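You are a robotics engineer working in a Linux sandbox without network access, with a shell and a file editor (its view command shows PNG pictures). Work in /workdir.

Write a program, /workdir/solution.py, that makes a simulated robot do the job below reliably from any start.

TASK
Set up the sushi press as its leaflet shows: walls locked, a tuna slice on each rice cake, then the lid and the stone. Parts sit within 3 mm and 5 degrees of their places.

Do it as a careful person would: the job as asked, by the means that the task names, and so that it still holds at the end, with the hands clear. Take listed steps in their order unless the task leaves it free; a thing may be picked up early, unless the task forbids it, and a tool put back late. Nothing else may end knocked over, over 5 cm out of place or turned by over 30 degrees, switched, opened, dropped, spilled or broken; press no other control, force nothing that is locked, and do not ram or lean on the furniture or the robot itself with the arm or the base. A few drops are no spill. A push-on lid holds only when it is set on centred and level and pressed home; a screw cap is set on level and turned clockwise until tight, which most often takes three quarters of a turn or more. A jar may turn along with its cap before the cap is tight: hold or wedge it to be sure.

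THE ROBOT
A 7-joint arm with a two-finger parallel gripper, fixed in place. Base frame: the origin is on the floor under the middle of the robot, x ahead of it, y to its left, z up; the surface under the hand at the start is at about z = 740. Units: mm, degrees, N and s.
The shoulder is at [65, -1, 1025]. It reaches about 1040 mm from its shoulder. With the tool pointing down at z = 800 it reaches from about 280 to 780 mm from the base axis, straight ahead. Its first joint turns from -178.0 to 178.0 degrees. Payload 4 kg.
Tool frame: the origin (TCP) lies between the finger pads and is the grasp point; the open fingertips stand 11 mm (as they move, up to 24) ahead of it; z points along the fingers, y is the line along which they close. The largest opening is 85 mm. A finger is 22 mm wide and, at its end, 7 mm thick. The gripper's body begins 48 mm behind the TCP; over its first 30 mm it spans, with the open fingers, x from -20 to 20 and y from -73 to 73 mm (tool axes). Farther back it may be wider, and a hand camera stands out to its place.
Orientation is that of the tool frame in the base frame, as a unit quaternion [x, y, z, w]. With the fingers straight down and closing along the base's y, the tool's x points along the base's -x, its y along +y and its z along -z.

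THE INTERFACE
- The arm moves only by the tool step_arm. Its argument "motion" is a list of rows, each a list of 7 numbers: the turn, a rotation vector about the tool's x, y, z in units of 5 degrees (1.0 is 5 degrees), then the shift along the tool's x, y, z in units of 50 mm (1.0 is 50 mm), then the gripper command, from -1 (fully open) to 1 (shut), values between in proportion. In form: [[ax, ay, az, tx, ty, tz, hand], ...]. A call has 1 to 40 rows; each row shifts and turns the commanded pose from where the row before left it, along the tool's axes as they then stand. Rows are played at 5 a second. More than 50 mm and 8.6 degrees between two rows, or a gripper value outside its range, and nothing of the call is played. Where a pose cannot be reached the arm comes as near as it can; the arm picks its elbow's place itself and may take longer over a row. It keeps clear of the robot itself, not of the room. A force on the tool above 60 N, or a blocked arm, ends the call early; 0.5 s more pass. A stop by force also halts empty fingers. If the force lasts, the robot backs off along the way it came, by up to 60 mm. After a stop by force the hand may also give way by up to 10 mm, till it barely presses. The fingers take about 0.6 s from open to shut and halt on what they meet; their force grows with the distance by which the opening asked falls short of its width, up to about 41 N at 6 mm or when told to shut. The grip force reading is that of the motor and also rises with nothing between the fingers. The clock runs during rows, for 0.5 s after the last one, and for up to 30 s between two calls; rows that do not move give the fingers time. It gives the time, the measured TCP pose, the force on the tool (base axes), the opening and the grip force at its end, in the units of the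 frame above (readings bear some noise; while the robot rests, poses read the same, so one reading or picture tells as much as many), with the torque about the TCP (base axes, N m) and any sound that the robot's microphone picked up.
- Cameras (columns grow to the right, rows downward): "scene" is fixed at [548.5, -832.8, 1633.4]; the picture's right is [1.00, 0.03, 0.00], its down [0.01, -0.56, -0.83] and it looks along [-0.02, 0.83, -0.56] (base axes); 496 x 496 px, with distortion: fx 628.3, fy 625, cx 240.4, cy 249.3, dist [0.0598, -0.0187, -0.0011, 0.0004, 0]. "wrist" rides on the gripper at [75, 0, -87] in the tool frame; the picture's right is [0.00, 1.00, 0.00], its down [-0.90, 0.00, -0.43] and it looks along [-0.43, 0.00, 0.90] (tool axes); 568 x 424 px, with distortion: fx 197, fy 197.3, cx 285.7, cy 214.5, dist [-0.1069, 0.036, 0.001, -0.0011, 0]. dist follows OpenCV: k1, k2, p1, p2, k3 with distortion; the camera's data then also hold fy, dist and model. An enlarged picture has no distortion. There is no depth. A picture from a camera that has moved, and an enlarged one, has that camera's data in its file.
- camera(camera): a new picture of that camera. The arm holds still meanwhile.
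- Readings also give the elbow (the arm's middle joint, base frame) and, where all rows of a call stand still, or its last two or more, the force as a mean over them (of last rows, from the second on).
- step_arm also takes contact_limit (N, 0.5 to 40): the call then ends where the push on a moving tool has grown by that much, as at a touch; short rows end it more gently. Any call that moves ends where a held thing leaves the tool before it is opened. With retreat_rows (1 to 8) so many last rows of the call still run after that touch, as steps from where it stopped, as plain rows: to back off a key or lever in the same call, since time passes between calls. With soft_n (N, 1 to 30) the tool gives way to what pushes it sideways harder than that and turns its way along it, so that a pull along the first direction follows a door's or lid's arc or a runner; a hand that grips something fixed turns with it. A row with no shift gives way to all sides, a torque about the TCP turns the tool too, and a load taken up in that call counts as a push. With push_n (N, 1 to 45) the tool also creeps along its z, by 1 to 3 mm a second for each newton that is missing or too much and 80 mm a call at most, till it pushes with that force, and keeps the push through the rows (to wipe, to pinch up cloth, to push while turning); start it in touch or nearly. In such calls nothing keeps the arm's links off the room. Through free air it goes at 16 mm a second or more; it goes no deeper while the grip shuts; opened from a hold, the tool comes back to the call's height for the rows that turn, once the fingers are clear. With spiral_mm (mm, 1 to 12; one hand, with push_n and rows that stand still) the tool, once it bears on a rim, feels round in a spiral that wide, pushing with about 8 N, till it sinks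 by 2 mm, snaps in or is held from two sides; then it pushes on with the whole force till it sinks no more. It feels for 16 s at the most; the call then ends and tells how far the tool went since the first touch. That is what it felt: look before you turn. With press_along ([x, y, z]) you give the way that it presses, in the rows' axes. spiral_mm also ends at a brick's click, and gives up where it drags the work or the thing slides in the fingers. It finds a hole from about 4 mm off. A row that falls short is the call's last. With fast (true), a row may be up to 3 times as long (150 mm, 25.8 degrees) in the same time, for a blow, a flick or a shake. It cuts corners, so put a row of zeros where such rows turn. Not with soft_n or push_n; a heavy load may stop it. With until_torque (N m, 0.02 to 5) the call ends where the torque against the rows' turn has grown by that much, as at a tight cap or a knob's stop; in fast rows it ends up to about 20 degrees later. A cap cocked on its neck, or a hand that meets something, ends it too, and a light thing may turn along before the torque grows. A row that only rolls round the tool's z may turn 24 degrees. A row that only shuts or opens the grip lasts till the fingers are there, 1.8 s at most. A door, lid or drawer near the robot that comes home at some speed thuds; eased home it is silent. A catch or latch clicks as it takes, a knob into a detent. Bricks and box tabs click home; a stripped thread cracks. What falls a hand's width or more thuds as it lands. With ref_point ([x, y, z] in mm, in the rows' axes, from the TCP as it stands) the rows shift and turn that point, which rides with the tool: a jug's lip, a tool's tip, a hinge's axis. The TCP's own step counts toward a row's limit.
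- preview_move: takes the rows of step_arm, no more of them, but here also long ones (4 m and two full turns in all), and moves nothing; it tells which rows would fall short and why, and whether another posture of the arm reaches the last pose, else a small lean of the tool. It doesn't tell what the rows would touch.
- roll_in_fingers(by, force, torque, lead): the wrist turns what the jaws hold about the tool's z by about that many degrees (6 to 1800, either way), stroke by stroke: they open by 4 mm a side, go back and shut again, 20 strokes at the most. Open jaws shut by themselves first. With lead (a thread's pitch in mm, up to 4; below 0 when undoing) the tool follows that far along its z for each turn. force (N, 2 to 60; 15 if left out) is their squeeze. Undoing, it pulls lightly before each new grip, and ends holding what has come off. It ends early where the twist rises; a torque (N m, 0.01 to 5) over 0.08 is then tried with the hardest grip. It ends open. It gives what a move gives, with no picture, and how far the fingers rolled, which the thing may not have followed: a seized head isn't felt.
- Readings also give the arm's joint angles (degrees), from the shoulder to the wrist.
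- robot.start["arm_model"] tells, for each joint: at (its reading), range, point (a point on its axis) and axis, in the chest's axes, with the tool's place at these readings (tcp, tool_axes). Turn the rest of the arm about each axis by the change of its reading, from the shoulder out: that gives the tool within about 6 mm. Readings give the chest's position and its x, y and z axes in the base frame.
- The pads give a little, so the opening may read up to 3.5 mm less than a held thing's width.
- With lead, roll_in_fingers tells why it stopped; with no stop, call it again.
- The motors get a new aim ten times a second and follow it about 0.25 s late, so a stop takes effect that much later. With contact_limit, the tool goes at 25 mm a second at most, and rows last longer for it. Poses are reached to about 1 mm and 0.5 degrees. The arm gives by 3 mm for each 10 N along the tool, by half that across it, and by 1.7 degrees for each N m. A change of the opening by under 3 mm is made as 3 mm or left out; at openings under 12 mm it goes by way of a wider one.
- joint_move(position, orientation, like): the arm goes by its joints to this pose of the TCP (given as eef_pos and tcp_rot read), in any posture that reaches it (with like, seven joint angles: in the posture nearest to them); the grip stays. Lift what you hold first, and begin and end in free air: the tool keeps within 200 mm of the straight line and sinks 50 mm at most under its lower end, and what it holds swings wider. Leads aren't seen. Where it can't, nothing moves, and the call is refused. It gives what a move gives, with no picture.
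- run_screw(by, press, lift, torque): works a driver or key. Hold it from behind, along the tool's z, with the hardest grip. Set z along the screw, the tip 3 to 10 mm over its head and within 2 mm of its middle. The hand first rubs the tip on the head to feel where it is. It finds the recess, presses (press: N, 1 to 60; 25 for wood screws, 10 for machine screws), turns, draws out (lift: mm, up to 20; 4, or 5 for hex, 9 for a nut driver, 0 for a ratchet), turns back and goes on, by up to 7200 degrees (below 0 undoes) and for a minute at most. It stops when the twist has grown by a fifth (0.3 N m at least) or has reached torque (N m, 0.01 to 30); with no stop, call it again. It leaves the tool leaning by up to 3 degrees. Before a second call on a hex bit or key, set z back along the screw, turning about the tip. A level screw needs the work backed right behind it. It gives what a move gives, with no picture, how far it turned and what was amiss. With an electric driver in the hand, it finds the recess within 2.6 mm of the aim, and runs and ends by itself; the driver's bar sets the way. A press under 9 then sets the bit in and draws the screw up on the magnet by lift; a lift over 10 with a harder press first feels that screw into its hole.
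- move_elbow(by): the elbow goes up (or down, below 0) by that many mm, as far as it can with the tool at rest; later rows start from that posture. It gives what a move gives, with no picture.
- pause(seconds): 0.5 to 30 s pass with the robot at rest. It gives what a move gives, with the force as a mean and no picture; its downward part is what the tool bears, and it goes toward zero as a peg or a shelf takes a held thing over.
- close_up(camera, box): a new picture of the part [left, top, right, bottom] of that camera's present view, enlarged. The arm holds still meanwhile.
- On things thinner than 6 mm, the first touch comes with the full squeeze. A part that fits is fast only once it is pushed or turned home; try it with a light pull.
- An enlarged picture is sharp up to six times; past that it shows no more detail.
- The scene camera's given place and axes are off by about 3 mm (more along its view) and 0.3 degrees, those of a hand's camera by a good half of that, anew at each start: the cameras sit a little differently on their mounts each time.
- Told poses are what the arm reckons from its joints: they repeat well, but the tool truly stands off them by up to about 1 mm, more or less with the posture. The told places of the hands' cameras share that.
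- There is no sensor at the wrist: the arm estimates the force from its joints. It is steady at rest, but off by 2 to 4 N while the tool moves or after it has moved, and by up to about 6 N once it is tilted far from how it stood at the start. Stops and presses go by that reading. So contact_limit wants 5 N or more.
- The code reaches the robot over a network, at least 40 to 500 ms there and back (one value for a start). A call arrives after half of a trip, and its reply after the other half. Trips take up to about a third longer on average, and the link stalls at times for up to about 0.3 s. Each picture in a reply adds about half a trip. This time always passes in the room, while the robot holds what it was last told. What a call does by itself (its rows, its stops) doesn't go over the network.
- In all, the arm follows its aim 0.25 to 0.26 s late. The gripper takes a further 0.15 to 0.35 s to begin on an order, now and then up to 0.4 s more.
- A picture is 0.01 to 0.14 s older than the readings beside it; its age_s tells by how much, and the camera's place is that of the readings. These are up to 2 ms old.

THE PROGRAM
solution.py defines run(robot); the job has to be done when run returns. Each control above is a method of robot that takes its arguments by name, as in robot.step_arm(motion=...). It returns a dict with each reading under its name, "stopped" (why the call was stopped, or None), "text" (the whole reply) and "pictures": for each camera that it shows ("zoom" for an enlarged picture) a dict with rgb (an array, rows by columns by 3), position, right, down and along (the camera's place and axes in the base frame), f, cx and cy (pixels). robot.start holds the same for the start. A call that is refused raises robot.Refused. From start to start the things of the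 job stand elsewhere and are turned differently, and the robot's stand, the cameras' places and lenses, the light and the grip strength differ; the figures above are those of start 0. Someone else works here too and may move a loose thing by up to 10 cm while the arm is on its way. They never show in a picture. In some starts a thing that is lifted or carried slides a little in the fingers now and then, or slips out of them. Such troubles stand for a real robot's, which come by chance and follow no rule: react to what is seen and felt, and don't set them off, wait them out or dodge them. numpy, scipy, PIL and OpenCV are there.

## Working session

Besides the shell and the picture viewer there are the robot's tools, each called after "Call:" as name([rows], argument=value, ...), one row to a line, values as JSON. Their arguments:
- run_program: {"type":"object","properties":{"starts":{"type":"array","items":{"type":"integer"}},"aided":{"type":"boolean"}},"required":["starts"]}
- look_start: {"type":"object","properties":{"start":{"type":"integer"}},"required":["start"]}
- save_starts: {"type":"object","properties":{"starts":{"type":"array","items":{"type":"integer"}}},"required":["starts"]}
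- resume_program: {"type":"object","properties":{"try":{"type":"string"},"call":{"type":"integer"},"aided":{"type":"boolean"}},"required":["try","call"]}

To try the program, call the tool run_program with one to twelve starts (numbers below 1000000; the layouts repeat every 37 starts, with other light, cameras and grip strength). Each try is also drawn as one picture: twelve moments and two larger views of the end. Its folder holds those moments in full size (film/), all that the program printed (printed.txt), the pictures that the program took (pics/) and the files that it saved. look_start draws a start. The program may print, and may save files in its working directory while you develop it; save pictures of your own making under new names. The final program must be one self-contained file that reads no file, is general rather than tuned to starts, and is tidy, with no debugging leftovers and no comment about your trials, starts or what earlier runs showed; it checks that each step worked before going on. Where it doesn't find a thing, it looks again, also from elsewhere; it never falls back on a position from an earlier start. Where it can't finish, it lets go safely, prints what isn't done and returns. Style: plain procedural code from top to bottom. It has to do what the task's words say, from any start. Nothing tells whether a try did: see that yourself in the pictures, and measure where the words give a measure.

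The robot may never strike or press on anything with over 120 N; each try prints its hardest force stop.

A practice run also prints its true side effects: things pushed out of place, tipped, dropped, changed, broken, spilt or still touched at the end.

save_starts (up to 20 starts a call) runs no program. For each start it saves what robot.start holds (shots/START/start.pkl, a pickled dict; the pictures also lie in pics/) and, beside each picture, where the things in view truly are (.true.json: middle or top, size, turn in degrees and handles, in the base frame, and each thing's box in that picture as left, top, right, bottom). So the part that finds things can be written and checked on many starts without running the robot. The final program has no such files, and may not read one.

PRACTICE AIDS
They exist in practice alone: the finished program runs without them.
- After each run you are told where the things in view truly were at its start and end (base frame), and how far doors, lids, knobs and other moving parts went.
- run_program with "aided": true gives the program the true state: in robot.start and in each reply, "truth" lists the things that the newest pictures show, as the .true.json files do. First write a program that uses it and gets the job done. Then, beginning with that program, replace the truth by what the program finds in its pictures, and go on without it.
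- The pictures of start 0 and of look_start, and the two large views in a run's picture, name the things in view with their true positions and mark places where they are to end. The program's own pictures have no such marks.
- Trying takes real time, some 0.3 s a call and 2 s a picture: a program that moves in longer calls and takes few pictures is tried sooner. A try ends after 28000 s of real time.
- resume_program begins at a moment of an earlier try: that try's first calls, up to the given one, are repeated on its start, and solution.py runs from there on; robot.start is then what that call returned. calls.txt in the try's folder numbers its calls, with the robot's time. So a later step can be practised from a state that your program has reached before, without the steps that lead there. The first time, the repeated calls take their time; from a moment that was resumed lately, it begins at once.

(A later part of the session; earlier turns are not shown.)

```bash
cd /workdir && cat src/f_plan.py
```

```text
# ---------------------------------------------------------------- choosing grips and ways

# The parts as last seen, the outline of the robot and of all places where parts were (extent,
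# with its sides as the fence), the tool's poses where the present step went wrong, and what
# the survey adds about the table.
WORK = {"parts": [], "base": None, "held": None, "extent": SHOULDER[None, :2], "mishaps": []}
FOOD = ("rice cake", "tuna slice")
BOARD = 8.0  # the height allowed for whatever flat thing covers the table
# Where a part may be held: closing axis, middle and half sizes of the piece between the pads,
# and offsets along the part.
HOLDS = {
    "long wall": [(k, (0, 0, 0), (102, 6, 24), (0, -20, 20, -42, 42, -62, 62)) for k in (1, 2)],
    "short wall": [(k, (0, 0, 0), (50, 6, 24), (0, -14, 14, -28, 28)) for k in (1, 2)],
    "lid": [(0, (0, 0, 8), (8, 20, 9), (-48, 48)), (1, (0, 0, -9), (74, 25, 8), (0, -20, 20))],
    "stone": [(k, (0, 0, 0), (37, 23, 22.5), (0, -12, 12)) for k in (0, 1, 2)],
    "rice cake": [(k, (0, 0, 0), (23.5, 23.5, 10), (0,)) for k in (0, 1)],
    "tuna slice": [(k, (0, 0, 0), (23, 23, 5.5), (0,)) for k in (0, 1)],
}


def all_but(part):
    """The known parts without this one, or without the one that it is a planned stand-in for."""
    return [other for other in WORK["parts"] if other is not part.get("of", part)]


def cloud(part):
    model = SHAPES[part["kind"]]
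    return apply(part["pose"], np.vstack([model["edges"][:, 0], model["faces"][:, 0]]))


def beyond_fence(spots):
    return (spots @ WORK["fence"][:, :2].T + WORK["fence"][:, 2]).max(-1)


def whole_hand(width):
    """The hand with its camera and the wrist behind it."""
    return np.vstack([hand_boxes(width), [[(38, -22, -112), (92, 22, -76)],
                                          [(-42, -42, -HAND - 40), (42, 42, -150)]]])


@functools.cache
def grips(kind):
    """The ways to hold a part: tool poses in the part's frame, widths, and how poor each is."""
    pad = np.array([(x, 0, -z) for x in spread(-11, 11, 3, 0) for z in spread(0, 24, 1, 0)])
    found = []
    for (axis, middle, half, offsets), angle in itertools.product(HOLDS[kind], range(48)):
        across, half = np.eye(3)[axis], np.array(half)
        along = turn(across, 7.5 * angle) @ np.eye(3)[axis - 1]
        axes = np.array([np.cross(across, along), across, along]).T
        face = np.argmax(abs(along) / half)
        for offset, depth in itertools.product(offsets, (22, 16, 13, 10.5, 9, 7.5)):
            short = (half[face] - depth + 11 * abs(axes[face, 0])) / abs(along[face])
            tip = pose(middle + offset * EX - short * along, axes)
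            sides = [apply(tip, pad + side * (half[axis] - 0.5) * EY) for side in (1, -1)]
            touched = [points[within(SHAPES[kind]["boxes"], points)] for points in sides]
            area = 3.1 * min(len(points) for points in touched)
            if area > 60:
                lever = np.linalg.norm(np.cross(np.vstack(touched).mean(0), across))
                cost = 300 / area + (lever / 40) ** 2 + 0.3 * max(depth - 13, 0) * (kind in FOOD)
                found += [(tip @ pose(-fingertip(2 * half[axis]) * EZ, turn(EZ, roll)),
                           2 * half[axis], cost) for roll in (0, 180)]
    return [np.array(column) for column in zip(*found)]


def obstacles(part):
    """Points on all that a hand at this part may meet, the part itself included."""
    points = [cloud(other) for other in all_but(part)]
    foot = cloud(part)[:, 2].min()
    level = TABLE + BOARD if foot < TABLE + 2 else min(foot, TABLE + BOARD)
    covered = WORK["covered"][np.hypot(*(WORK["covered"] - part["pose"][:2, 3]).T) < 170]
    points = np.vstack(points + [cloud(part), np.c_[covered, np.full(len(covered), level)]])
    return points[np.linalg.norm(points - part["pose"][:3, 3], axis=1) < 330]


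def clearance(tool, width, opening, points):
    """The least gap between the points and a hand that opens from width to opening.

    The hand must also keep above the table, and near the room that the job's things take up.
    """
    boxes = whole_hand(opening)
    boxes[:4, 1, 2] += fingertip(width) - fingertip(opening)
    hand = apply(tool, corners(boxes))
    gap = min(hand[:, 2].min() - TABLE,
              (70 + 0.5 * (hand[:, 2] - TABLE) - beyond_fence(hand[:, :2])).min())
    local = apply(inverse(tool), points)
    local = local[(abs(local[:, :2]) < 105).all(1) & (local[:, 2] < 35)][:, None]
    gaps = np.maximum(boxes[:, 0] - local, local - boxes[:, 1]).max(-1)
    return min(gap, (gaps - 5 * (boxes[:, 1, 2] < -40)).min(initial=99))


def room_for_hand(tool, width, points, plays):
    """How far the fingers can open past the width here, and what that lack of room costs."""
    for play_mm in plays:
        if width + play_mm <= 85 and clearance(tool, width, width + play_mm, points) > 0.9:
            return width + play_mm, 12 / play_mm
    tight = clearance(tool, width, width + plays[-1], points)
    return width + plays[-1], 8 - 2 * tight if tight > -1.5 else np.inf


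def posture_cost(tool):
    """What it costs the arm to take this pose and the one from which it is approached."""
    taken = [leaned(tool), leaned(tool @ BACK)]
    lean, farther = (np.linalg.norm(turn_between(tool, other)) for other in taken)
    if max(lean, farther - 2) > 6 or not all(reachable(other) for other in taken):
        return np.inf
    mishaps = sum(np.hypot(*(other - tool)[:2, 3]) < 60 and np.linalg.norm(turn_between(other, tool)) < 18
                  for other in WORK["mishaps"])
    return (max(lean, farther - 2) / 2.5) ** 2 + (to_polar(tool)[5] / 130) ** 4 + 4 * mishaps


def needed_lift(tool, width, opening, points):
    """How far above this pose the hand has to stay to be clear of the points."""
    lift = 0
    while lift < 45:
        gap = clearance(shifted(tool, lift * EZ), width, opening, points)
        if gap > 1:
            break
        lift += 1.2 - gap
    return lift


def best_move(part, goals, steepest, takes):
    """The best grip that takes a part to one of the goals, where the tool tilts by steepest at most.

    takes keeps what has been worked out about each grip on the part as it lies.
    """
    frames, widths, costs = grips(part["kind"])
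    start = part["pose"] @ frames
    options = []
    for goal in goals:
        end = goal @ frames
        tilts = np.degrees(np.arccos(np.clip([-start[:, 2, 2], -end[:, 2, 2]], -1, 1)))
        over = [np.linalg.norm(tools[:, :3, 3] - HAND * tools[:, :3, 2] - SHOULDER, axis=1)
                - STRETCH for tools in (start, end)]
        aslant = np.degrees(np.arccos(-end[:, 2, :3] @ SIGHT)) - 26
        total = (costs + ((tilts / 22) ** 2 + (np.maximum(over, 0) / 20) ** 2).sum(0)
                 + (np.maximum(aslant, 0) / 18) ** 2)
        low = np.minimum(*[tools[:, 2, 3] + fingertip(widths) * tools[:, 2, 2]
                           - 11 * abs(tools[:, 2, 0]) for tools in (start, end)])
        usable = (tilts[0] < 62) & (tilts[1] < steepest) & (np.max(over, 0) < 32) & (low > TABLE)
        around = obstacles({"kind": part["kind"], "pose": goal, "of": part.get("of", part)})
        options += [(total[k], k, goal, around) for k in np.nonzero(usable)[0]]
    here, best, tried = obstacles(part), {"cost": np.inf}, 0
    for cost, k, goal, there in sorted(options, key=lambda option: option[0]):
        if cost + 2 > best["cost"] or tried > 150:
            break
        if k not in takes:
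            strain = posture_cost(start[k])
            opening, lack = (room_for_hand(start[k], widths[k], here, (18, 12, 8, 5))
                             if strain < np.inf else (0, 0))
            takes[k] = opening, strain + lack
        cost += takes[k][1]
        if cost < best["cost"]:
            cost += posture_cost(goal @ frames[k])
        if cost < best["cost"]:
            tried += 1
            lift = 0
            if part["kind"] in FOOD:  # where the fingers have no room, food drops the last bit
                lift = needed_lift(goal @ frames[k], widths[k], widths[k] + 6, there)
            goal = shifted(goal, lift * EZ)
            release, lack = room_for_hand(goal @ frames[k], widths[k], there, (12, 6))
            if cost + lack + lift / 20 < best["cost"]:
                best = {"cost": cost + lack + lift / 20, "grip": frames[k], "width": widths[k],
                        "opening": takes[k][0], "release": release, "goal": goal, "lift": lift}
    return best if best["cost"] < np.inf else None


def spare_places(part, turns):
    """Sets of poses, with these axes, that put a part on the bare table: one set for each spot."""
    bare, spots = WORK["bare"].astype(np.uint8), WORK["spots"]
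    for other in all_but(part):
        outline = np.int32((cloud(other)[:, :2] - spots[0, 0]) / CELL)
        cv2.fillConvexPoly(bare, cv2.convexHull(outline), 0)
    room = CELL * cv2.distanceTransform(bare, cv2.DIST_L2, 3)
    worth = (np.minimum(room, 110) - 0.25 * abs(np.linalg.norm(spots - SHOULDER[:2], axis=-1) - 520)
             - 0.1 * np.linalg.norm(spots - WORK["base"]["pose"][:2, 3], axis=-1))
    worth[(room < 25) | (beyond_fence(spots) > 40)] = -np.inf
    while worth.max() > -np.inf:
        spot, places = spots.reshape(-1, 2)[worth.argmax()], []
        for axes in turns:
            place = pose([*spot, TABLE + abs(axes[2]) @ SHAPES[part["kind"]]["half"]], axes)
            foot = (cloud({"kind": part["kind"], "pose": place})[None, :, :2] - spots[0, 0]) / CELL
            if sample(room, foot).min() > 12:
                places.append(place)
        worth[np.linalg.norm(spots - spot, axis=-1) < (70 if places else 25)] = -np.inf
        if places:
            yield places


def fall_risk(kind, place):
    """What it costs that a part on its end would not land on the bare table if it fell over."""
    reach = 2 * SHAPES[kind]["half"][0] * (abs(place[2, 0]) > 0.7)
    line = place[:2, 3] + np.linspace(-reach, reach, 21)[:, None] * place[:2, 1]
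    bare = sample(WORK["bare"].astype(np.float32), (line[None] - WORK["spots"][0, 0]) / CELL)
    return 15 * (1 - bare.mean())


def all_round(rests):
    return [turn(EZ, yaw) @ rest for rest in rests for yaw in range(0, 360, 30)]


def nearer_upright(place):
    """The ways to lie that follow on this pose: a part is righted by way of standing on its end."""
    return [RESTS[side] for side in
            (["+z"] if max(abs(place[2, 0]), place[2, 2]) > 0.7 else ["+x", "-x"])]


def plan(part, goals):
    """A move to one of the goals or, if there is none, to a stop on the table on the way there."""
    kind, takes = part["kind"], {}
    steepest = 10 if kind in FOOD else 16 if "wall" in kind else 47
    move = best_move(part, goals, steepest, takes)
    if move:
        return dict(move, in_press=True)
    for rests in (nearer_upright(part["pose"]), [levelled(part["pose"])[:3, :3]]):
        for places in itertools.islice(spare_places(part, all_round(rests)), 3):
            moves = filter(None, (best_move(part, [place], 62, takes) for place in places))
            moves = [dict(move, cost=move["cost"] + fall_risk(kind, move["goal"])) for move in moves]
            ways = []
            for move in sorted(moves, key=lambda move: move["cost"])[:6]:
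                there, retakes = {"kind": kind, "pose": move["goal"], "of": part}, {}
                onward = spare_places(there, all_round(nearer_upright(there["pose"])))
                ahead = best_move(there, goals, steepest, retakes)
                cost = ahead["cost"] if ahead else 8 + (
                    best_move(there, next(onward, []), 62, retakes) or {"cost": np.inf})["cost"]
                ways.append(dict(move, cost=move["cost"] + cost, in_press=False))
            best = min(ways, key=lambda way: way["cost"], default=None)
            if best and best["cost"] < np.inf:
                return best
    return None


def lifted(tool, margin):
    """The pose, raised until the hand and what it holds are so far above all other parts."""
    held, points = WORK["held"], corners(whole_hand(ARM["opening"]))
    if held:
        load = apply(inverse(held["grip"]), corners(SHAPES[held["kind"]]["boxes"]))
        points = np.vstack([points, load])
    tops = [cloud(part)[:, 2].max() for part in WORK["parts"] if part is not held]
    return shifted(tool, EZ * max(0, max(tops + [TABLE + 60]) + margin - apply(tool, points)[:, 2].min()))


def way_to(goal):
    """Poses that lead up, across above all the parts, and down to the goal."""
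    here = tool_pose()
    across = [lifted(tool, 18) for tool in arc(here, goal)]
    up = straight(here, across[0], 22) if across[0][2, 3] > here[2, 3] + 1 else []
    down = straight(across[-1], goal, 22) if across[-1][2, 3] > goal[2, 3] + 1 else []
    return up + across[1:] + down


def aloft(tool):
    """A pose like this one, high up and well within reach."""
    polar = to_polar(tool)
    polar[1] = np.clip(polar[1], 430, 520)
    return leaned(lifted(from_polar(polar), 170))


def travel(goal):
    """Takes the tool to a pose. A posture that doesn't lead there is changed high above the table."""
    joints, empty = ARM["readings"]["joint angles"], not WORK["held"]
    if empty and abs(joints[2]) > 25:
        ARM["readings"] = ARM["robot"].move_elbow(by=250)
    path = way_to(goal)
    if (empty and abs(joints[4]) > 110) or falls_short(path):
        follow(way_to(aloft(tool_pose())))
        go_by_joints(aloft(goal))
        path = way_to(goal)
    follow(path)
```

```bash
cd /workdir && cat src/a_head.py src/e_arm.py
```

```text
"""Sets up the sushi press: long walls, short walls, rice, tuna, lid, stone.

The parts are found and measured by fitting their shapes to pictures of the hand's camera.
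A pose is a 4 x 4 matrix in the base frame; lengths are in mm and angles in degrees.
"""
import functools
import itertools
import re

import cv2
import numpy as np
from scipy.spatial import ConvexHull, KDTree
from scipy.spatial.transform import Rotation

TABLE = 740.0
EX, EY, EZ = np.eye(3)


# ---------------------------------------------------------------- poses

def turn(axis, angle):
    """Rotation matrix of a turn about a unit axis."""
    return Rotation.from_rotvec(np.radians(angle) * np.asarray(axis, float)).as_matrix()


def pose(place=(0, 0, 0), axes=np.eye(3)):
    matrix = np.eye(4)
    matrix[:3, :3], matrix[:3, 3] = axes, place
    return matrix


def inverse(matrix):
    return pose(-matrix[:3, :3].T @ matrix[:3, 3], matrix[:3, :3].T)


def apply(matrix, points):
    return np.asarray(points, float) @ matrix[:3, :3].T + matrix[:3, 3]


def shifted(matrix, by):
    return pose(matrix[:3, 3] + by, matrix[:3, :3])


def unit(vectors):
    return vectors / (np.linalg.norm(vectors, axis=-1, keepdims=True) + 1e-12)


def turn_between(start, end):
    """Rotation vector, in base axes, that takes one pose's axes to the other's."""
    return np.degrees(Rotation.from_matrix(end[:3, :3] @ start[:3, :3].T).as_rotvec())


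def nudged(matrix, change):
    """The pose turned about its origin by change[:3] and shifted by change[3:], axes kept square."""
    axes = Rotation.from_rotvec(np.radians(change[:3])).as_matrix() @ matrix[:3, :3]
    return pose(matrix[:3, 3] + change[3:], 1.5 * axes - 0.5 * axes @ axes.T @ axes)


def levelled(place):
    """The pose with the axis that is nearest to the vertical turned right into it."""
    axis = place[:3, abs(place[2, :3]).argmax()]
    return nudged(place, np.r_[np.degrees(np.arcsin(np.cross(axis, EZ) * np.sign(axis[2]))), 0, 0, 0])


def heading(vector):
    return np.degrees(np.arctan2(vector[1], vector[0]))


def wrapped(angle):
    return (angle + 180) % 360 - 180


# ---------------------------------------------------------------- the arm

SHOULDER = np.array([60.0, 0.0, 1025.0])
UPPER_ARM, FOREARM, HAND = 420.8, 314.4, 309.5
STRETCH = 729.0  # the farthest that the wrist is asked to go from the shoulder
BEND = 111.0  # the most that the wrist is asked to bend
BACK = pose(-45 * EZ)  # from a grip to the pose from which it is approached
DOWN = np.diag([1.0, -1.0, -1.0])  # fingers down, the camera on the far side
SIGHT = np.array([-0.43, 0, 0.9])  # where the hand's camera looks, in the tool frame
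ARM = {}  # the robot, its last readings and the opening asked of it


class Setback(Exception):
    """A step went wrong in a way that calls for a new look and another try."""


class Slip(Setback):
    """The hand has stopped feeling what it held."""


class GiveUp(Exception):
    """The job can't be finished."""


def tool_pose(readings=None):
    readings = readings or ARM["readings"]
    return pose(readings["eef_pos"], Rotation.from_quat(readings["tcp_rot"]).as_matrix())


def wrist_of(tool):
    return tool[:3, 3] - HAND * tool[:3, 2] - SHOULDER


def joints_for(tool):
    """The joint angles that give a pose with the elbow up."""
    wrist = wrist_of(tool)
    span = np.linalg.norm(wrist)
    rise, dip = (np.degrees(np.arccos(min(1, (a ** 2 + span ** 2 - b ** 2) / (2 * a * span))))
                 for a, b in ((UPPER_ARM, FOREARM), (FOREARM, UPPER_ARM)))
    pitch = np.degrees(np.arccos(wrist[2] / span))
    hand = (turn(EZ, heading(wrist)) @ turn(EY, pitch + dip)).T @ tool[:3, :3] @ turn(EZ, 180)
    bend = np.degrees(np.arccos(np.clip(hand[2, 2], -1, 1)))
    roll = heading([hand[0, 0] + hand[1, 1], hand[1, 0] - hand[0, 1]])
    swivel = heading(hand[:, 2])
    if abs(swivel) > 100:
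        swivel, bend = wrapped(swivel + 180), -bend
    return np.array([heading(wrist), pitch - rise, 0, rise + dip, -swivel, bend,
                     wrapped(swivel - roll)])


def reachable(tool):
    """Whether the arm takes this pose with some room left in every joint."""
    wrist = wrist_of(tool)
    return (270 < np.linalg.norm(wrist) <= STRETCH + 0.5 and np.hypot(*wrist[:2]) > 190
            and (abs(joints_for(tool)[5:]) < [BEND + 0.5, 160]).all())


def overreach(place, ways):
    """How far the arm is overstretched or its wrist overbent, with the fingers along these ways."""
    wrists = place - HAND * ways - SHOULDER
    spans = np.linalg.norm(wrists, axis=1)
    pitch = np.arccos(wrists[:, 2] / spans) + np.arccos(np.clip(
        (FOREARM ** 2 + spans ** 2 - UPPER_ARM ** 2) / (2 * FOREARM * spans), -1, 1))
    forearms = np.c_[np.sin(pitch)[:, None] * unit(wrists[:, :2]), np.cos(pitch)]
    bends = np.degrees(np.arccos(np.clip((forearms * ways).sum(1), -1, 1)))
    return np.maximum(spans - STRETCH, 0) + np.maximum(bends - BEND, 0)


def leaned(tool):
    """The pose, leaned outward about its TCP as far as the arm's reach asks for."""
    if not overreach(tool[:3, 3], tool[None, :3, 2])[0]:
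        return tool
    leans = np.arange(0, 60, 0.25)[:, None] * (turn(EZ, heading(tool[:3, 3] - SHOULDER)) @ -EY)
    ways = Rotation.from_rotvec(np.radians(leans)).apply(tool[:3, 2])
    return nudged(tool, np.r_[leans[overreach(tool[:3, 3], ways).argmin()], 0, 0, 0])


def to_polar(tool):
    """Bearing, range and height of a pose, its lean (two angles) and its twist."""
    offset = tool[:3, 3] - SHOULDER
    axes = turn(EZ, -heading(offset)) @ tool[:3, :3]
    lean = unit(np.cross(-EZ, axes[:, 2])) * np.arccos(np.clip(-axes[2, 2], -1, 1))
    twist = heading(Rotation.from_rotvec(-lean).apply(axes[:, 0]))
    return np.r_[heading(offset), np.hypot(*offset[:2]), tool[2, 3], np.degrees(lean[:2]), twist]


def from_polar(polar):
    bearing = turn(EZ, polar[0])
    lean = Rotation.from_rotvec(np.radians([polar[3], polar[4], 0])).as_matrix()
    return pose(bearing @ [polar[1], 0, polar[2]] + SHOULDER * [1, 1, 0],
                bearing @ lean @ turn(EZ, polar[5]) @ DOWN)


def straight(start, end, step, turn_step=5):
    """Poses along the straight way, at most a step apart."""
    change = np.r_[turn_between(start, end), end[:3, 3] - start[:3, 3]]
    count = 1 + int(max(np.linalg.norm(change[3:]) / step, np.linalg.norm(change[:3]) / turn_step))
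    return [nudged(start, change * (k + 1) / count) for k in range(count)]


def arc(start, end):
    """Poses that sweep round the robot, start and end gently, and don't wind up the wrist."""
    a, b = to_polar(start), to_polar(end)
    knots = [from_polar(a + (b - a) * t) for t in np.linspace(0, 1, 5)]
    count = 1 + int(sum(max(np.linalg.norm(q[:3, 3] - p[:3, 3]) / 33,
                            np.linalg.norm(turn_between(p, q)) / 6)
                        for p, q in zip(knots, knots[1:])))
    times = np.arange(count + 1) / count
    return [from_polar(a + (b - a) * t) for t in times - np.sin(2 * np.pi * times) / 22]


def rows_for(path):
    """The rows of step_arm that lead the tool along these poses."""
    rows, last = [], tool_pose()
    for goal in path:
        for here in straight(last, leaned(goal), 49, 8.4):
            step = inverse(last) @ here
            rows.append(np.r_[turn_between(np.eye(4), step) / 5, step[:3, 3] / 50,
                              1 - ARM["opening"] / 42.5].tolist())
            last = here
    return rows


def falls_short(path):
    """Whether the arm, from its present posture, would be unable to follow these poses."""
    while len(rows_for(path)) > 40:
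        path = path[:-1]
    text = ARM["robot"].preview_move(motion=rows_for(path))["text"]
    return any(float(mm) > 4 or float(angle) > 3
               for mm, angle in re.findall(r"short by ([\d.]+) mm and ([\d.]+) degrees", text))


def go_by_joints(goal):
    """Takes the arm to a pose in free air and to its elbow-up posture there, if it can."""
    try:
        ARM["readings"] = ARM["robot"].joint_move(
            position=goal[:3, 3].tolist(), like=joints_for(goal).tolist(),
            orientation=Rotation.from_matrix(goal[:3, :3]).as_quat().tolist())
    except ARM["robot"].Refused as reason:
        print("The arm keeps its posture:", reason)


def play(path, **options):
    """Sends the tool along these poses. Gives why it was stopped, or None."""
    rows = rows_for(path)
    for first in range(0, len(rows), 40):
        ARM["readings"] = ARM["robot"].step_arm(motion=rows[first:first + 40], **options)
        stopped = ARM["readings"]["stopped"]
        if stopped and "left the tool" in stopped:
            raise Slip(stopped)
        if stopped:
            return stopped
    return None


def follow(path):
    """Moves through free air."""
    stopped = play(path)
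    if stopped:
        raise Setback(stopped)


def settle(goal, within_mm=0.35):
    """Goes straight to a pose nearby and works off what is left."""
    for _ in range(4):
        here = tool_pose()
        if (np.linalg.norm(here[:3, 3] - goal[:3, 3]) < within_mm
                and np.linalg.norm(turn_between(here, leaned(goal))) < 0.7 * within_mm):
            return
        follow(straight(here, goal, 15))
    if (np.linalg.norm(tool_pose()[:3, 3] - goal[:3, 3]) > 3
            or np.linalg.norm(turn_between(tool_pose(), leaned(goal))) > 2):
        raise Setback("the arm doesn't get to its pose")


def feel_to(goal, force):
    """Goes straight to a pose or to a touch. Gives how far short of the pose it ended."""
    way = unit(goal[:3, 3] - tool_pose()[:3, 3])
    play(straight(tool_pose(), goal, 5), contact_limit=force)
    return (goal[:3, 3] - tool_pose()[:3, 3]) @ way


def set_opening(width):
    """Drives the fingers to an opening. Gives the opening that results."""
    ARM["opening"] = float(np.clip(width, 0, 85))
    ARM["readings"] = ARM["robot"].step_arm(motion=[[0] * 6 + [1 - ARM["opening"] / 42.5]])
    return ARM["readings"]["gripper_width"]


def snap(points=None):
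    """An enlarged picture of these points, or of all that lies ahead of the fingers."""
    first, tool = ARM["robot"].start, tool_pose()
    picture = first["pictures"]["wrist"]
    size = np.array(picture["rgb"].shape[1::-1])
    low, high = size * [0.19, 0], size * [0.81, 0.63]
    if points is not None:
        camera = inverse(tool_pose(first)) @ told_camera(picture)
        local = apply(inverse(tool @ camera), points)
        rays = local[:, :2] / np.maximum(local[:, 2:], 30)
        rays *= 1 + picture["dist"][0] * np.minimum((rays ** 2).sum(1, keepdims=True), 0.8)
        pixels = picture["f"] * rays + [picture["cx"], picture["cy"]]
        low = np.clip(pixels.min(0) - 14, 0, size - 80)
        high = np.clip(pixels.max(0) + 14, low + 80, size)
    reply = ARM["robot"].close_up(camera="wrist", box=[int(v) for v in (*low, *high)])
    return make_view(reply["pictures"]["zoom"], tool, ARM["readings"]["gripper_width"])
```

```bash
cd /workdir && cat src/b_shapes.py src/c_fit.py
```

```text
# ---------------------------------------------------------------- shapes

def mirrored(x, y, z):
    """A box, given by its three spans, together with its mirror images in x and y."""
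    spans = {(tuple(sorted(sx * v for v in x)), tuple(sorted(sy * v for v in y)), z)
             for sx in (1, -1) for sy in (1, -1)}
    return [np.array(span, float).T for span in sorted(spans)]


def within(boxes, points, margin=0.0):
    """Which points lie in one of the boxes, each given by its low and high corner."""
    points = points[..., None, :]
    return ((points > boxes[:, 0] - margin) & (points < boxes[:, 1] + margin)).all(-1).any(-1)


def spread(low, high, step, inset):
    count = max(1, int(round((high - low - 2 * inset) / step)))
    return low + inset + (np.arange(count) + 0.5) * (high - low - 2 * inset) / count


def shape(boxes, radius, colour):
    """A solid made of boxes, with points along its outer edges and on its faces."""
    boxes = np.array(boxes)
    edges, faces = [], []
    for box, k in itertools.product(boxes, range(3)):
        i, j = (k + 1) % 3, (k + 2) % 3
        ek, ei, ej = np.eye(3)[[k, i, j]]
        for si, sj, t in itertools.product((0, 1), (0, 1), spread(*box[:, k], 4, radius)):
            point = ek * t + ei * box[si, i] + ej * box[sj, j]
            a, b = ei * (2 * si - 1), ej * (2 * sj - 1)
            if not within(boxes, point + 0.3 * np.array([a + b, a - b, b - a])).any():
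                edges.append((point, ek, a, b))
        for side, u, v in itertools.product((0, 1), spread(*box[:, i], 8, 1),
                                            spread(*box[:, j], 8, 1)):
            point, normal = ek * box[side, k] + ei * u + ej * v, ek * (2 * side - 1)
            if not within(boxes, point + 0.3 * normal):
                faces.append((point, normal))
    return {"boxes": boxes, "half": boxes[:, 1].max(0), "radius": radius, "colour": colour,
            "edges": np.array(edges), "faces": np.array(faces)}


SHAPES = {
    "base": shape(mirrored((-110, 110), (-60, 60), (-12, 4))
                  + mirrored((-74.4, 74.4), (-25.4, 25.4), (4, 12))
                  + mirrored((-74.4, 74.4), (38.6, 47.4), (4, 12)), 1.0, "wood"),
    "long wall": shape(mirrored((-102, 102), (-6, 6), (-24, 0))
                       + mirrored((-74.4, 74.4), (-6, 6), (0, 24))
                       + mirrored((87.6, 102), (-6, 6), (0, 24)), 0.6, "wood"),
    "short wall": shape(mirrored((-50, 50), (-6, 6), (0, 24))
                        + mirrored((-25.4, 25.4), (-6, 6), (-24, 0))
                        + mirrored((38.6, 50), (-6, 6), (-24, 0)), 0.6, "wood"),
    "lid": shape(mirrored((-74, 74), (-25, 25), (-17, -1))
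                 + mirrored((40, 56), (-20, 20), (-1, 17)), 1.0, "wood"),
    "stone": shape(mirrored((-37, 37), (-23, 23), (-22.5, 22.5)), 4.0, "grey"),
    "rice cake": shape(mirrored((-23.5, 23.5), (-23.5, 23.5), (-10, 10)), 3.6, "rice"),
    "tuna slice": shape(mirrored((-23, 23), (-23, 23), (-5.5, 5.5)), 0.0, "tuna"),
}
# A slice is measured by the red field on its top.
SHAPES["tuna slice"]["edges"] = np.array([
    edge for edge in shape(mirrored((-19.5, 19.5), (-19.5, 19.5), (5, 5.5)), 0, "")["edges"]
    if edge[0, 2] == 5.5])


def corners(boxes):
    return np.vstack([list(itertools.product(*box.T)) for box in boxes])


def fingertip(width):
    """How far the fingertips stand ahead of the TCP at this opening."""
    return np.sqrt(57.5 ** 2 - (width / 2 - 5.7) ** 2) - 33.0


def hand_boxes(width):
    """The fingers, their links and the gripper's body, in the tool frame."""
    tip, gap = fingertip(width), width / 2
    return np.array(mirrored((-11, 11), (gap, gap + 8), (tip - 7, tip))
                    + mirrored((-11, 11), (gap, gap + 14), (tip - 37, tip - 7))
                    + mirrored((-19.5, 19.5), (gap - 1, gap + 31), (tip - 52, tip - 37))
                    + mirrored((-20, 20), (min(gap, 8), max(gap + 31, 66)), (-80, tip - 52))
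                    + mirrored((-20, 20), (-38, 38), (-80, -55))
                    + mirrored((-38, 38), (-45, 45), (-150, -80)))


# ---------------------------------------------------------------- fitting shapes to pictures

MOUNT = np.zeros(6)  # how the hand's camera sits off its told place, in its own axes
TINT = {}  # the table's colour as each camera sees it


def told_camera(picture):
    axes = np.array([picture[name] for name in ("right", "down", "along")]).T
    return pose(picture["position"], Rotation.from_matrix(axes).as_matrix())


def make_view(picture, tool=None, width=None):
    """A picture without distortion, with its camera's data and the hand's state."""
    rgb, f, cx, cy = picture["rgb"], picture["f"], picture["cx"], picture["cy"]
    if "dist" in picture:
        lens = np.array([[f, 0, cx], [0, picture["fy"], cy], [0, 0, 1]])
        plain = np.array([[f, 0, cx], [0, f, cy], [0, 0, 1]])
        rgb = cv2.undistort(rgb, lens, np.array(picture["dist"], float), None, plain)
    return {"rgb": cv2.GaussianBlur(rgb.astype(np.float32), (0, 0), 0.8), "f": f,
            "centre": np.array([cx, cy]), "told": told_camera(picture), "tool": tool, "width": width}


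def camera_of(view):
    return view["told"] if view["tool"] is None else view["told"] @ nudged(np.eye(4), MOUNT)


def project(view, points):
    """Pixels of points, and the points in the camera's frame."""
    local = apply(inverse(camera_of(view)), points)
    return view["centre"] + view["f"] * local[..., :2] / np.maximum(local[..., 2:], 1), local


def in_picture(view, pixels, border=2):
    size = np.array(view["rgb"].shape[1::-1])
    return ((pixels > border) & (pixels < size - 1 - border)).all(-1)


def sample(image, pixels):
    """Values of an image at a two-dimensional array of pixels."""
    return cv2.remap(image, pixels.astype(np.float32), None, cv2.INTER_LINEAR,
                     borderMode=cv2.BORDER_REPLICATE)


def ramp(value, zero, one):
    return np.clip((value - zero) / (one - zero), 0, 1)


def log_colour(rgb):
    """Redness, yellowness and lightness, as logarithms."""
    return np.log(rgb + 4) @ np.array([[1, 0, 1 / 3], [-1, 1, 1 / 3], [0, -1, 1 / 3]], np.float32)


def learn_tint(views):
    """Takes the commonest grey in one camera's views as the colour of the table."""
    pixels = np.vstack([log_colour(view["rgb"][::4, ::4]).reshape(-1, 3) for view in views])
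    greys = pixels[(np.hypot(*pixels[:, :2].T) < 0.22) & (pixels[:, 2] > np.log(50))]
    tint = np.median(greys, 0)
    for _ in range(4):
        tint = np.median(greys[np.argsort(np.hypot(*(greys - tint)[:, :2].T))[:len(greys) // 3]], 0)
    TINT[views[0]["tool"] is None] = tint


def colour_match(view, rgb, colour, in_light=False):
    """How well pixels go with a colour, from 0 to 1. Lightness counts only for things in_light."""
    red, yellow, light = np.moveaxis(log_colour(rgb) - TINT[view["tool"] is None], -1, 0)
    if colour == "wood":
        return ramp(yellow, 0.08, 0.14) * ramp(red - 0.75 * yellow, 0.08, 0) * ramp(red, -0.12, -0.05)
    if colour == "tuna":
        glare = ramp(light, 0.2, 0.35) * ramp(yellow, 0.1, 0.05) * (not in_light)
        return np.maximum(ramp(red - 1.5 * abs(yellow), 0.05, 0.2), glare)
    if colour == "rice":
        pale = ramp(abs(red - 0.04), 0.2, 0.12) * ramp(abs(yellow - 0.04), 0.24, 0.14)
        creamy = 0.7 * ramp(yellow, 0.02, 0.05) * ramp(red, 0.01, 0.03) * ramp(light, -0.9, -0.5)
        bright = np.maximum(ramp(light, 0.1, 0.25), creamy)
        return pale * bright * ramp(yellow, 0.17, 0.11) if in_light else pale
    plain = ramp(np.hypot(red, yellow), 0.11, 0.06)
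    if colour == "table":
        return plain * ramp(light, -0.9, -0.6)
    return plain * ramp(light, 0.1, -0.1) if in_light else ramp(np.hypot(red, yellow), 0.2, 0.1)


def shaded(boxes, place, eye, points, margin=0.0):
    """Which points are hidden from the eye by a solid that stands at this place."""
    back = inverse(place)
    eye = apply(back, eye)
    rays = (apply(back, points) - eye)[:, None, :] + 1e-9
    low, high = (boxes[:, 0] - margin - eye) / rays, (boxes[:, 1] + margin - eye) / rays
    enter, leave = np.minimum(low, high).max(-1), np.maximum(low, high).min(-1)
    return ((enter < leave) & (enter < 1) & (leave > 0)).any(-1)


def in_sight(view, part, others, points):
    """Which points on a part show in the picture."""
    eye = camera_of(view)[:3, 3]
    seen = in_picture(view, project(view, points)[0], 4)
    seen &= ~shaded(SHAPES[part["kind"]]["boxes"], part["pose"], eye, points)
    for other in others:
        if other is not part and seen.any():
            seen[seen] = ~shaded(SHAPES[other["kind"]]["boxes"], other["pose"], eye, points[seen])
    if view["tool"] is not None:
        seen &= ~shaded(hand_boxes(view["width"]), view["tool"], eye, points, 0.5)
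    return seen


def edges_in(view, part, others):
    """The part's edge points in sight: places, directions, worth and indices.

    In the picture, the part lies to the right of each direction.
    """
    model, place = SHAPES[part["kind"]], part["pose"]
    points = apply(place, model["edges"][:, 0])
    along, a, b = (model["edges"][:, k] @ place[:3, :3].T for k in (1, 2, 3))
    to_eye = unit(camera_of(view)[:3, 3] - points)
    facing = np.sort([(to_eye * a).sum(1), (to_eye * b).sum(1)], axis=0)
    outline = facing[0] < 0.0
    weight = np.where(outline, np.where(facing[1] > 0.1, 1.0, 0.3), 0.3 * (facing[0] > 0.1))
    seen = (facing[1] > 0) & (weight > 0) & in_sight(view, part, others, points + 0.4 * (a + b))
    outward = unit(np.cross(along, to_eye))
    side = np.sign((outward * (a + b)).sum(1, keepdims=True))
    outward, along = side * outward, -side * along
    outward[~outline] = unit(a + b)[~outline]
    points = points + model["radius"] * (outward - a - b)
    points -= (model["edges"][:, 0] * part.get("squash", 0)) @ place[:3, :3].T
    return points[seen], along[seen], weight[seen], np.nonzero(seen)[0]


def match_edges(view, points, along, colour, reach):
    """Looks across each edge for the best step in the picture, up to reach (mm) away.

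    Gives the distance to it, its strength, and the direction in which the edge point has to
    go to close that distance, all at the point's depth.
    """
    pixels, local = project(view, points)
    tangent = unit(project(view, points + 0.1 * along)[0] - pixels)
    normal = tangent[:, ::-1] * [1, -1]
    scale = local[:, 2] / view["f"]
    count = int(np.clip(reach / np.median(scale), 2.5, 40) * 2)
    steps = np.arange(-count - 2, count + 3) / 2
    line = pixels[:, None] + steps[None, :, None] * normal[:, None]
    profile = sum(sample(view["rgb"], line + k * tangent[:, None]) for k in (-1.5, 0, 1.5)) / 3
    slope = profile[:, 2:] - profile[:, :-2]
    bright = slope.mean(-1)
    strength = np.sqrt(bright ** 2 + 3 * ((slope - bright[..., None]) ** 2).sum(-1))
    strength /= profile.mean((1, 2))[:, None] + 20
    before, here, after = strength[:, :-2], strength[:, 1:-1], strength[:, 2:]
    inside = sample(view["rgb"], line[:, 2:-2] - 2.5 * normal[:, None])
    sure = 0.25 + 0.75 * colour_match(view, inside, colour)
    worth = here * sure * (here >= before) * (here >= after)
    worth *= np.exp(-(2.4 * steps[2:-2] / count) ** 2)
    best = (np.arange(len(points)), worth.argmax(1))
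    bend = np.minimum(before[best] - 2 * here[best] + after[best], -1e-9)
    found = steps[2:-2][best[1]] + np.clip((before[best] - after[best]) / bend / 4, -0.25, 0.25)
    pull = np.c_[normal, -(normal * local[:, :2]).sum(1) / local[:, 2]]
    return found * scale, (here * sure)[best] * (worth[best] > 0), pull, local


def fit(part, views, others=(), reaches=(6, 4, 2.5, 1.5, 1.2), stiff=None, calibrate=False):
    """Moves a part's pose, and on request the camera's mount, onto the edges in the views.

    stiff tells how far the pose may be off its present one, as spreads of the three turns
    and three shifts in the part's own axes.
    """
    first, colour = part["pose"], SHAPES[part["kind"]]["colour"]
    prior = np.kron(np.eye(2), first[:3, :3].T) / np.array(stiff or [15] * 3 + [15] * 3)[:, None]
    mount_prior = np.diag(1 / np.array([0.2] * 3 + [2.0] * 3)) * (1 if calibrate else 1e4)
    mount_goal = np.zeros(6) if calibrate else MOUNT.copy()
    for reach in reaches:
        rows, gaps, weights = [], [], []
        for view in views:
            points, along, weight, _ = edges_in(view, part, others)
            if len(points) < 4:
                continue
            gap, strength, pull, local = match_edges(view, points, along, colour, reach)
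            way = pull @ camera_of(view)[:3, :3].T
            lever = np.radians(np.cross(points - part["pose"][:3, 3], way))
            rows.append(np.c_[lever, way, -np.radians(np.cross(local, pull)), -pull])
            gaps.append(gap)
            weights.append(0.1 * np.clip(strength / 0.06, 0, 1) ** 2 * weight)
        if not rows:
            return
        rows, gaps, weights = np.vstack(rows), np.concatenate(gaps), np.concatenate(weights)
        held = np.block([[prior, np.zeros((6, 6))], [np.zeros((6, 6)), mount_prior]])
        home = np.r_[turn_between(part["pose"], first), first[:3, 3] - part["pose"][:3, 3],
                     mount_goal - MOUNT]
        change = np.zeros(12)
        for spread_mm in reach * np.array([0.8, 0.5, 0.35, 0.35]):
            trust = weights / (1 + ((gaps - rows @ change) / spread_mm) ** 2) ** 2 / spread_mm
            change = np.linalg.solve((rows.T * trust) @ rows + held.T @ held,
                                     (rows.T * trust) @ gaps + held.T @ held @ home)
        part["pose"] = nudged(part["pose"], change[:6])
        MOUNT[:] += change[6:] * calibrate
```

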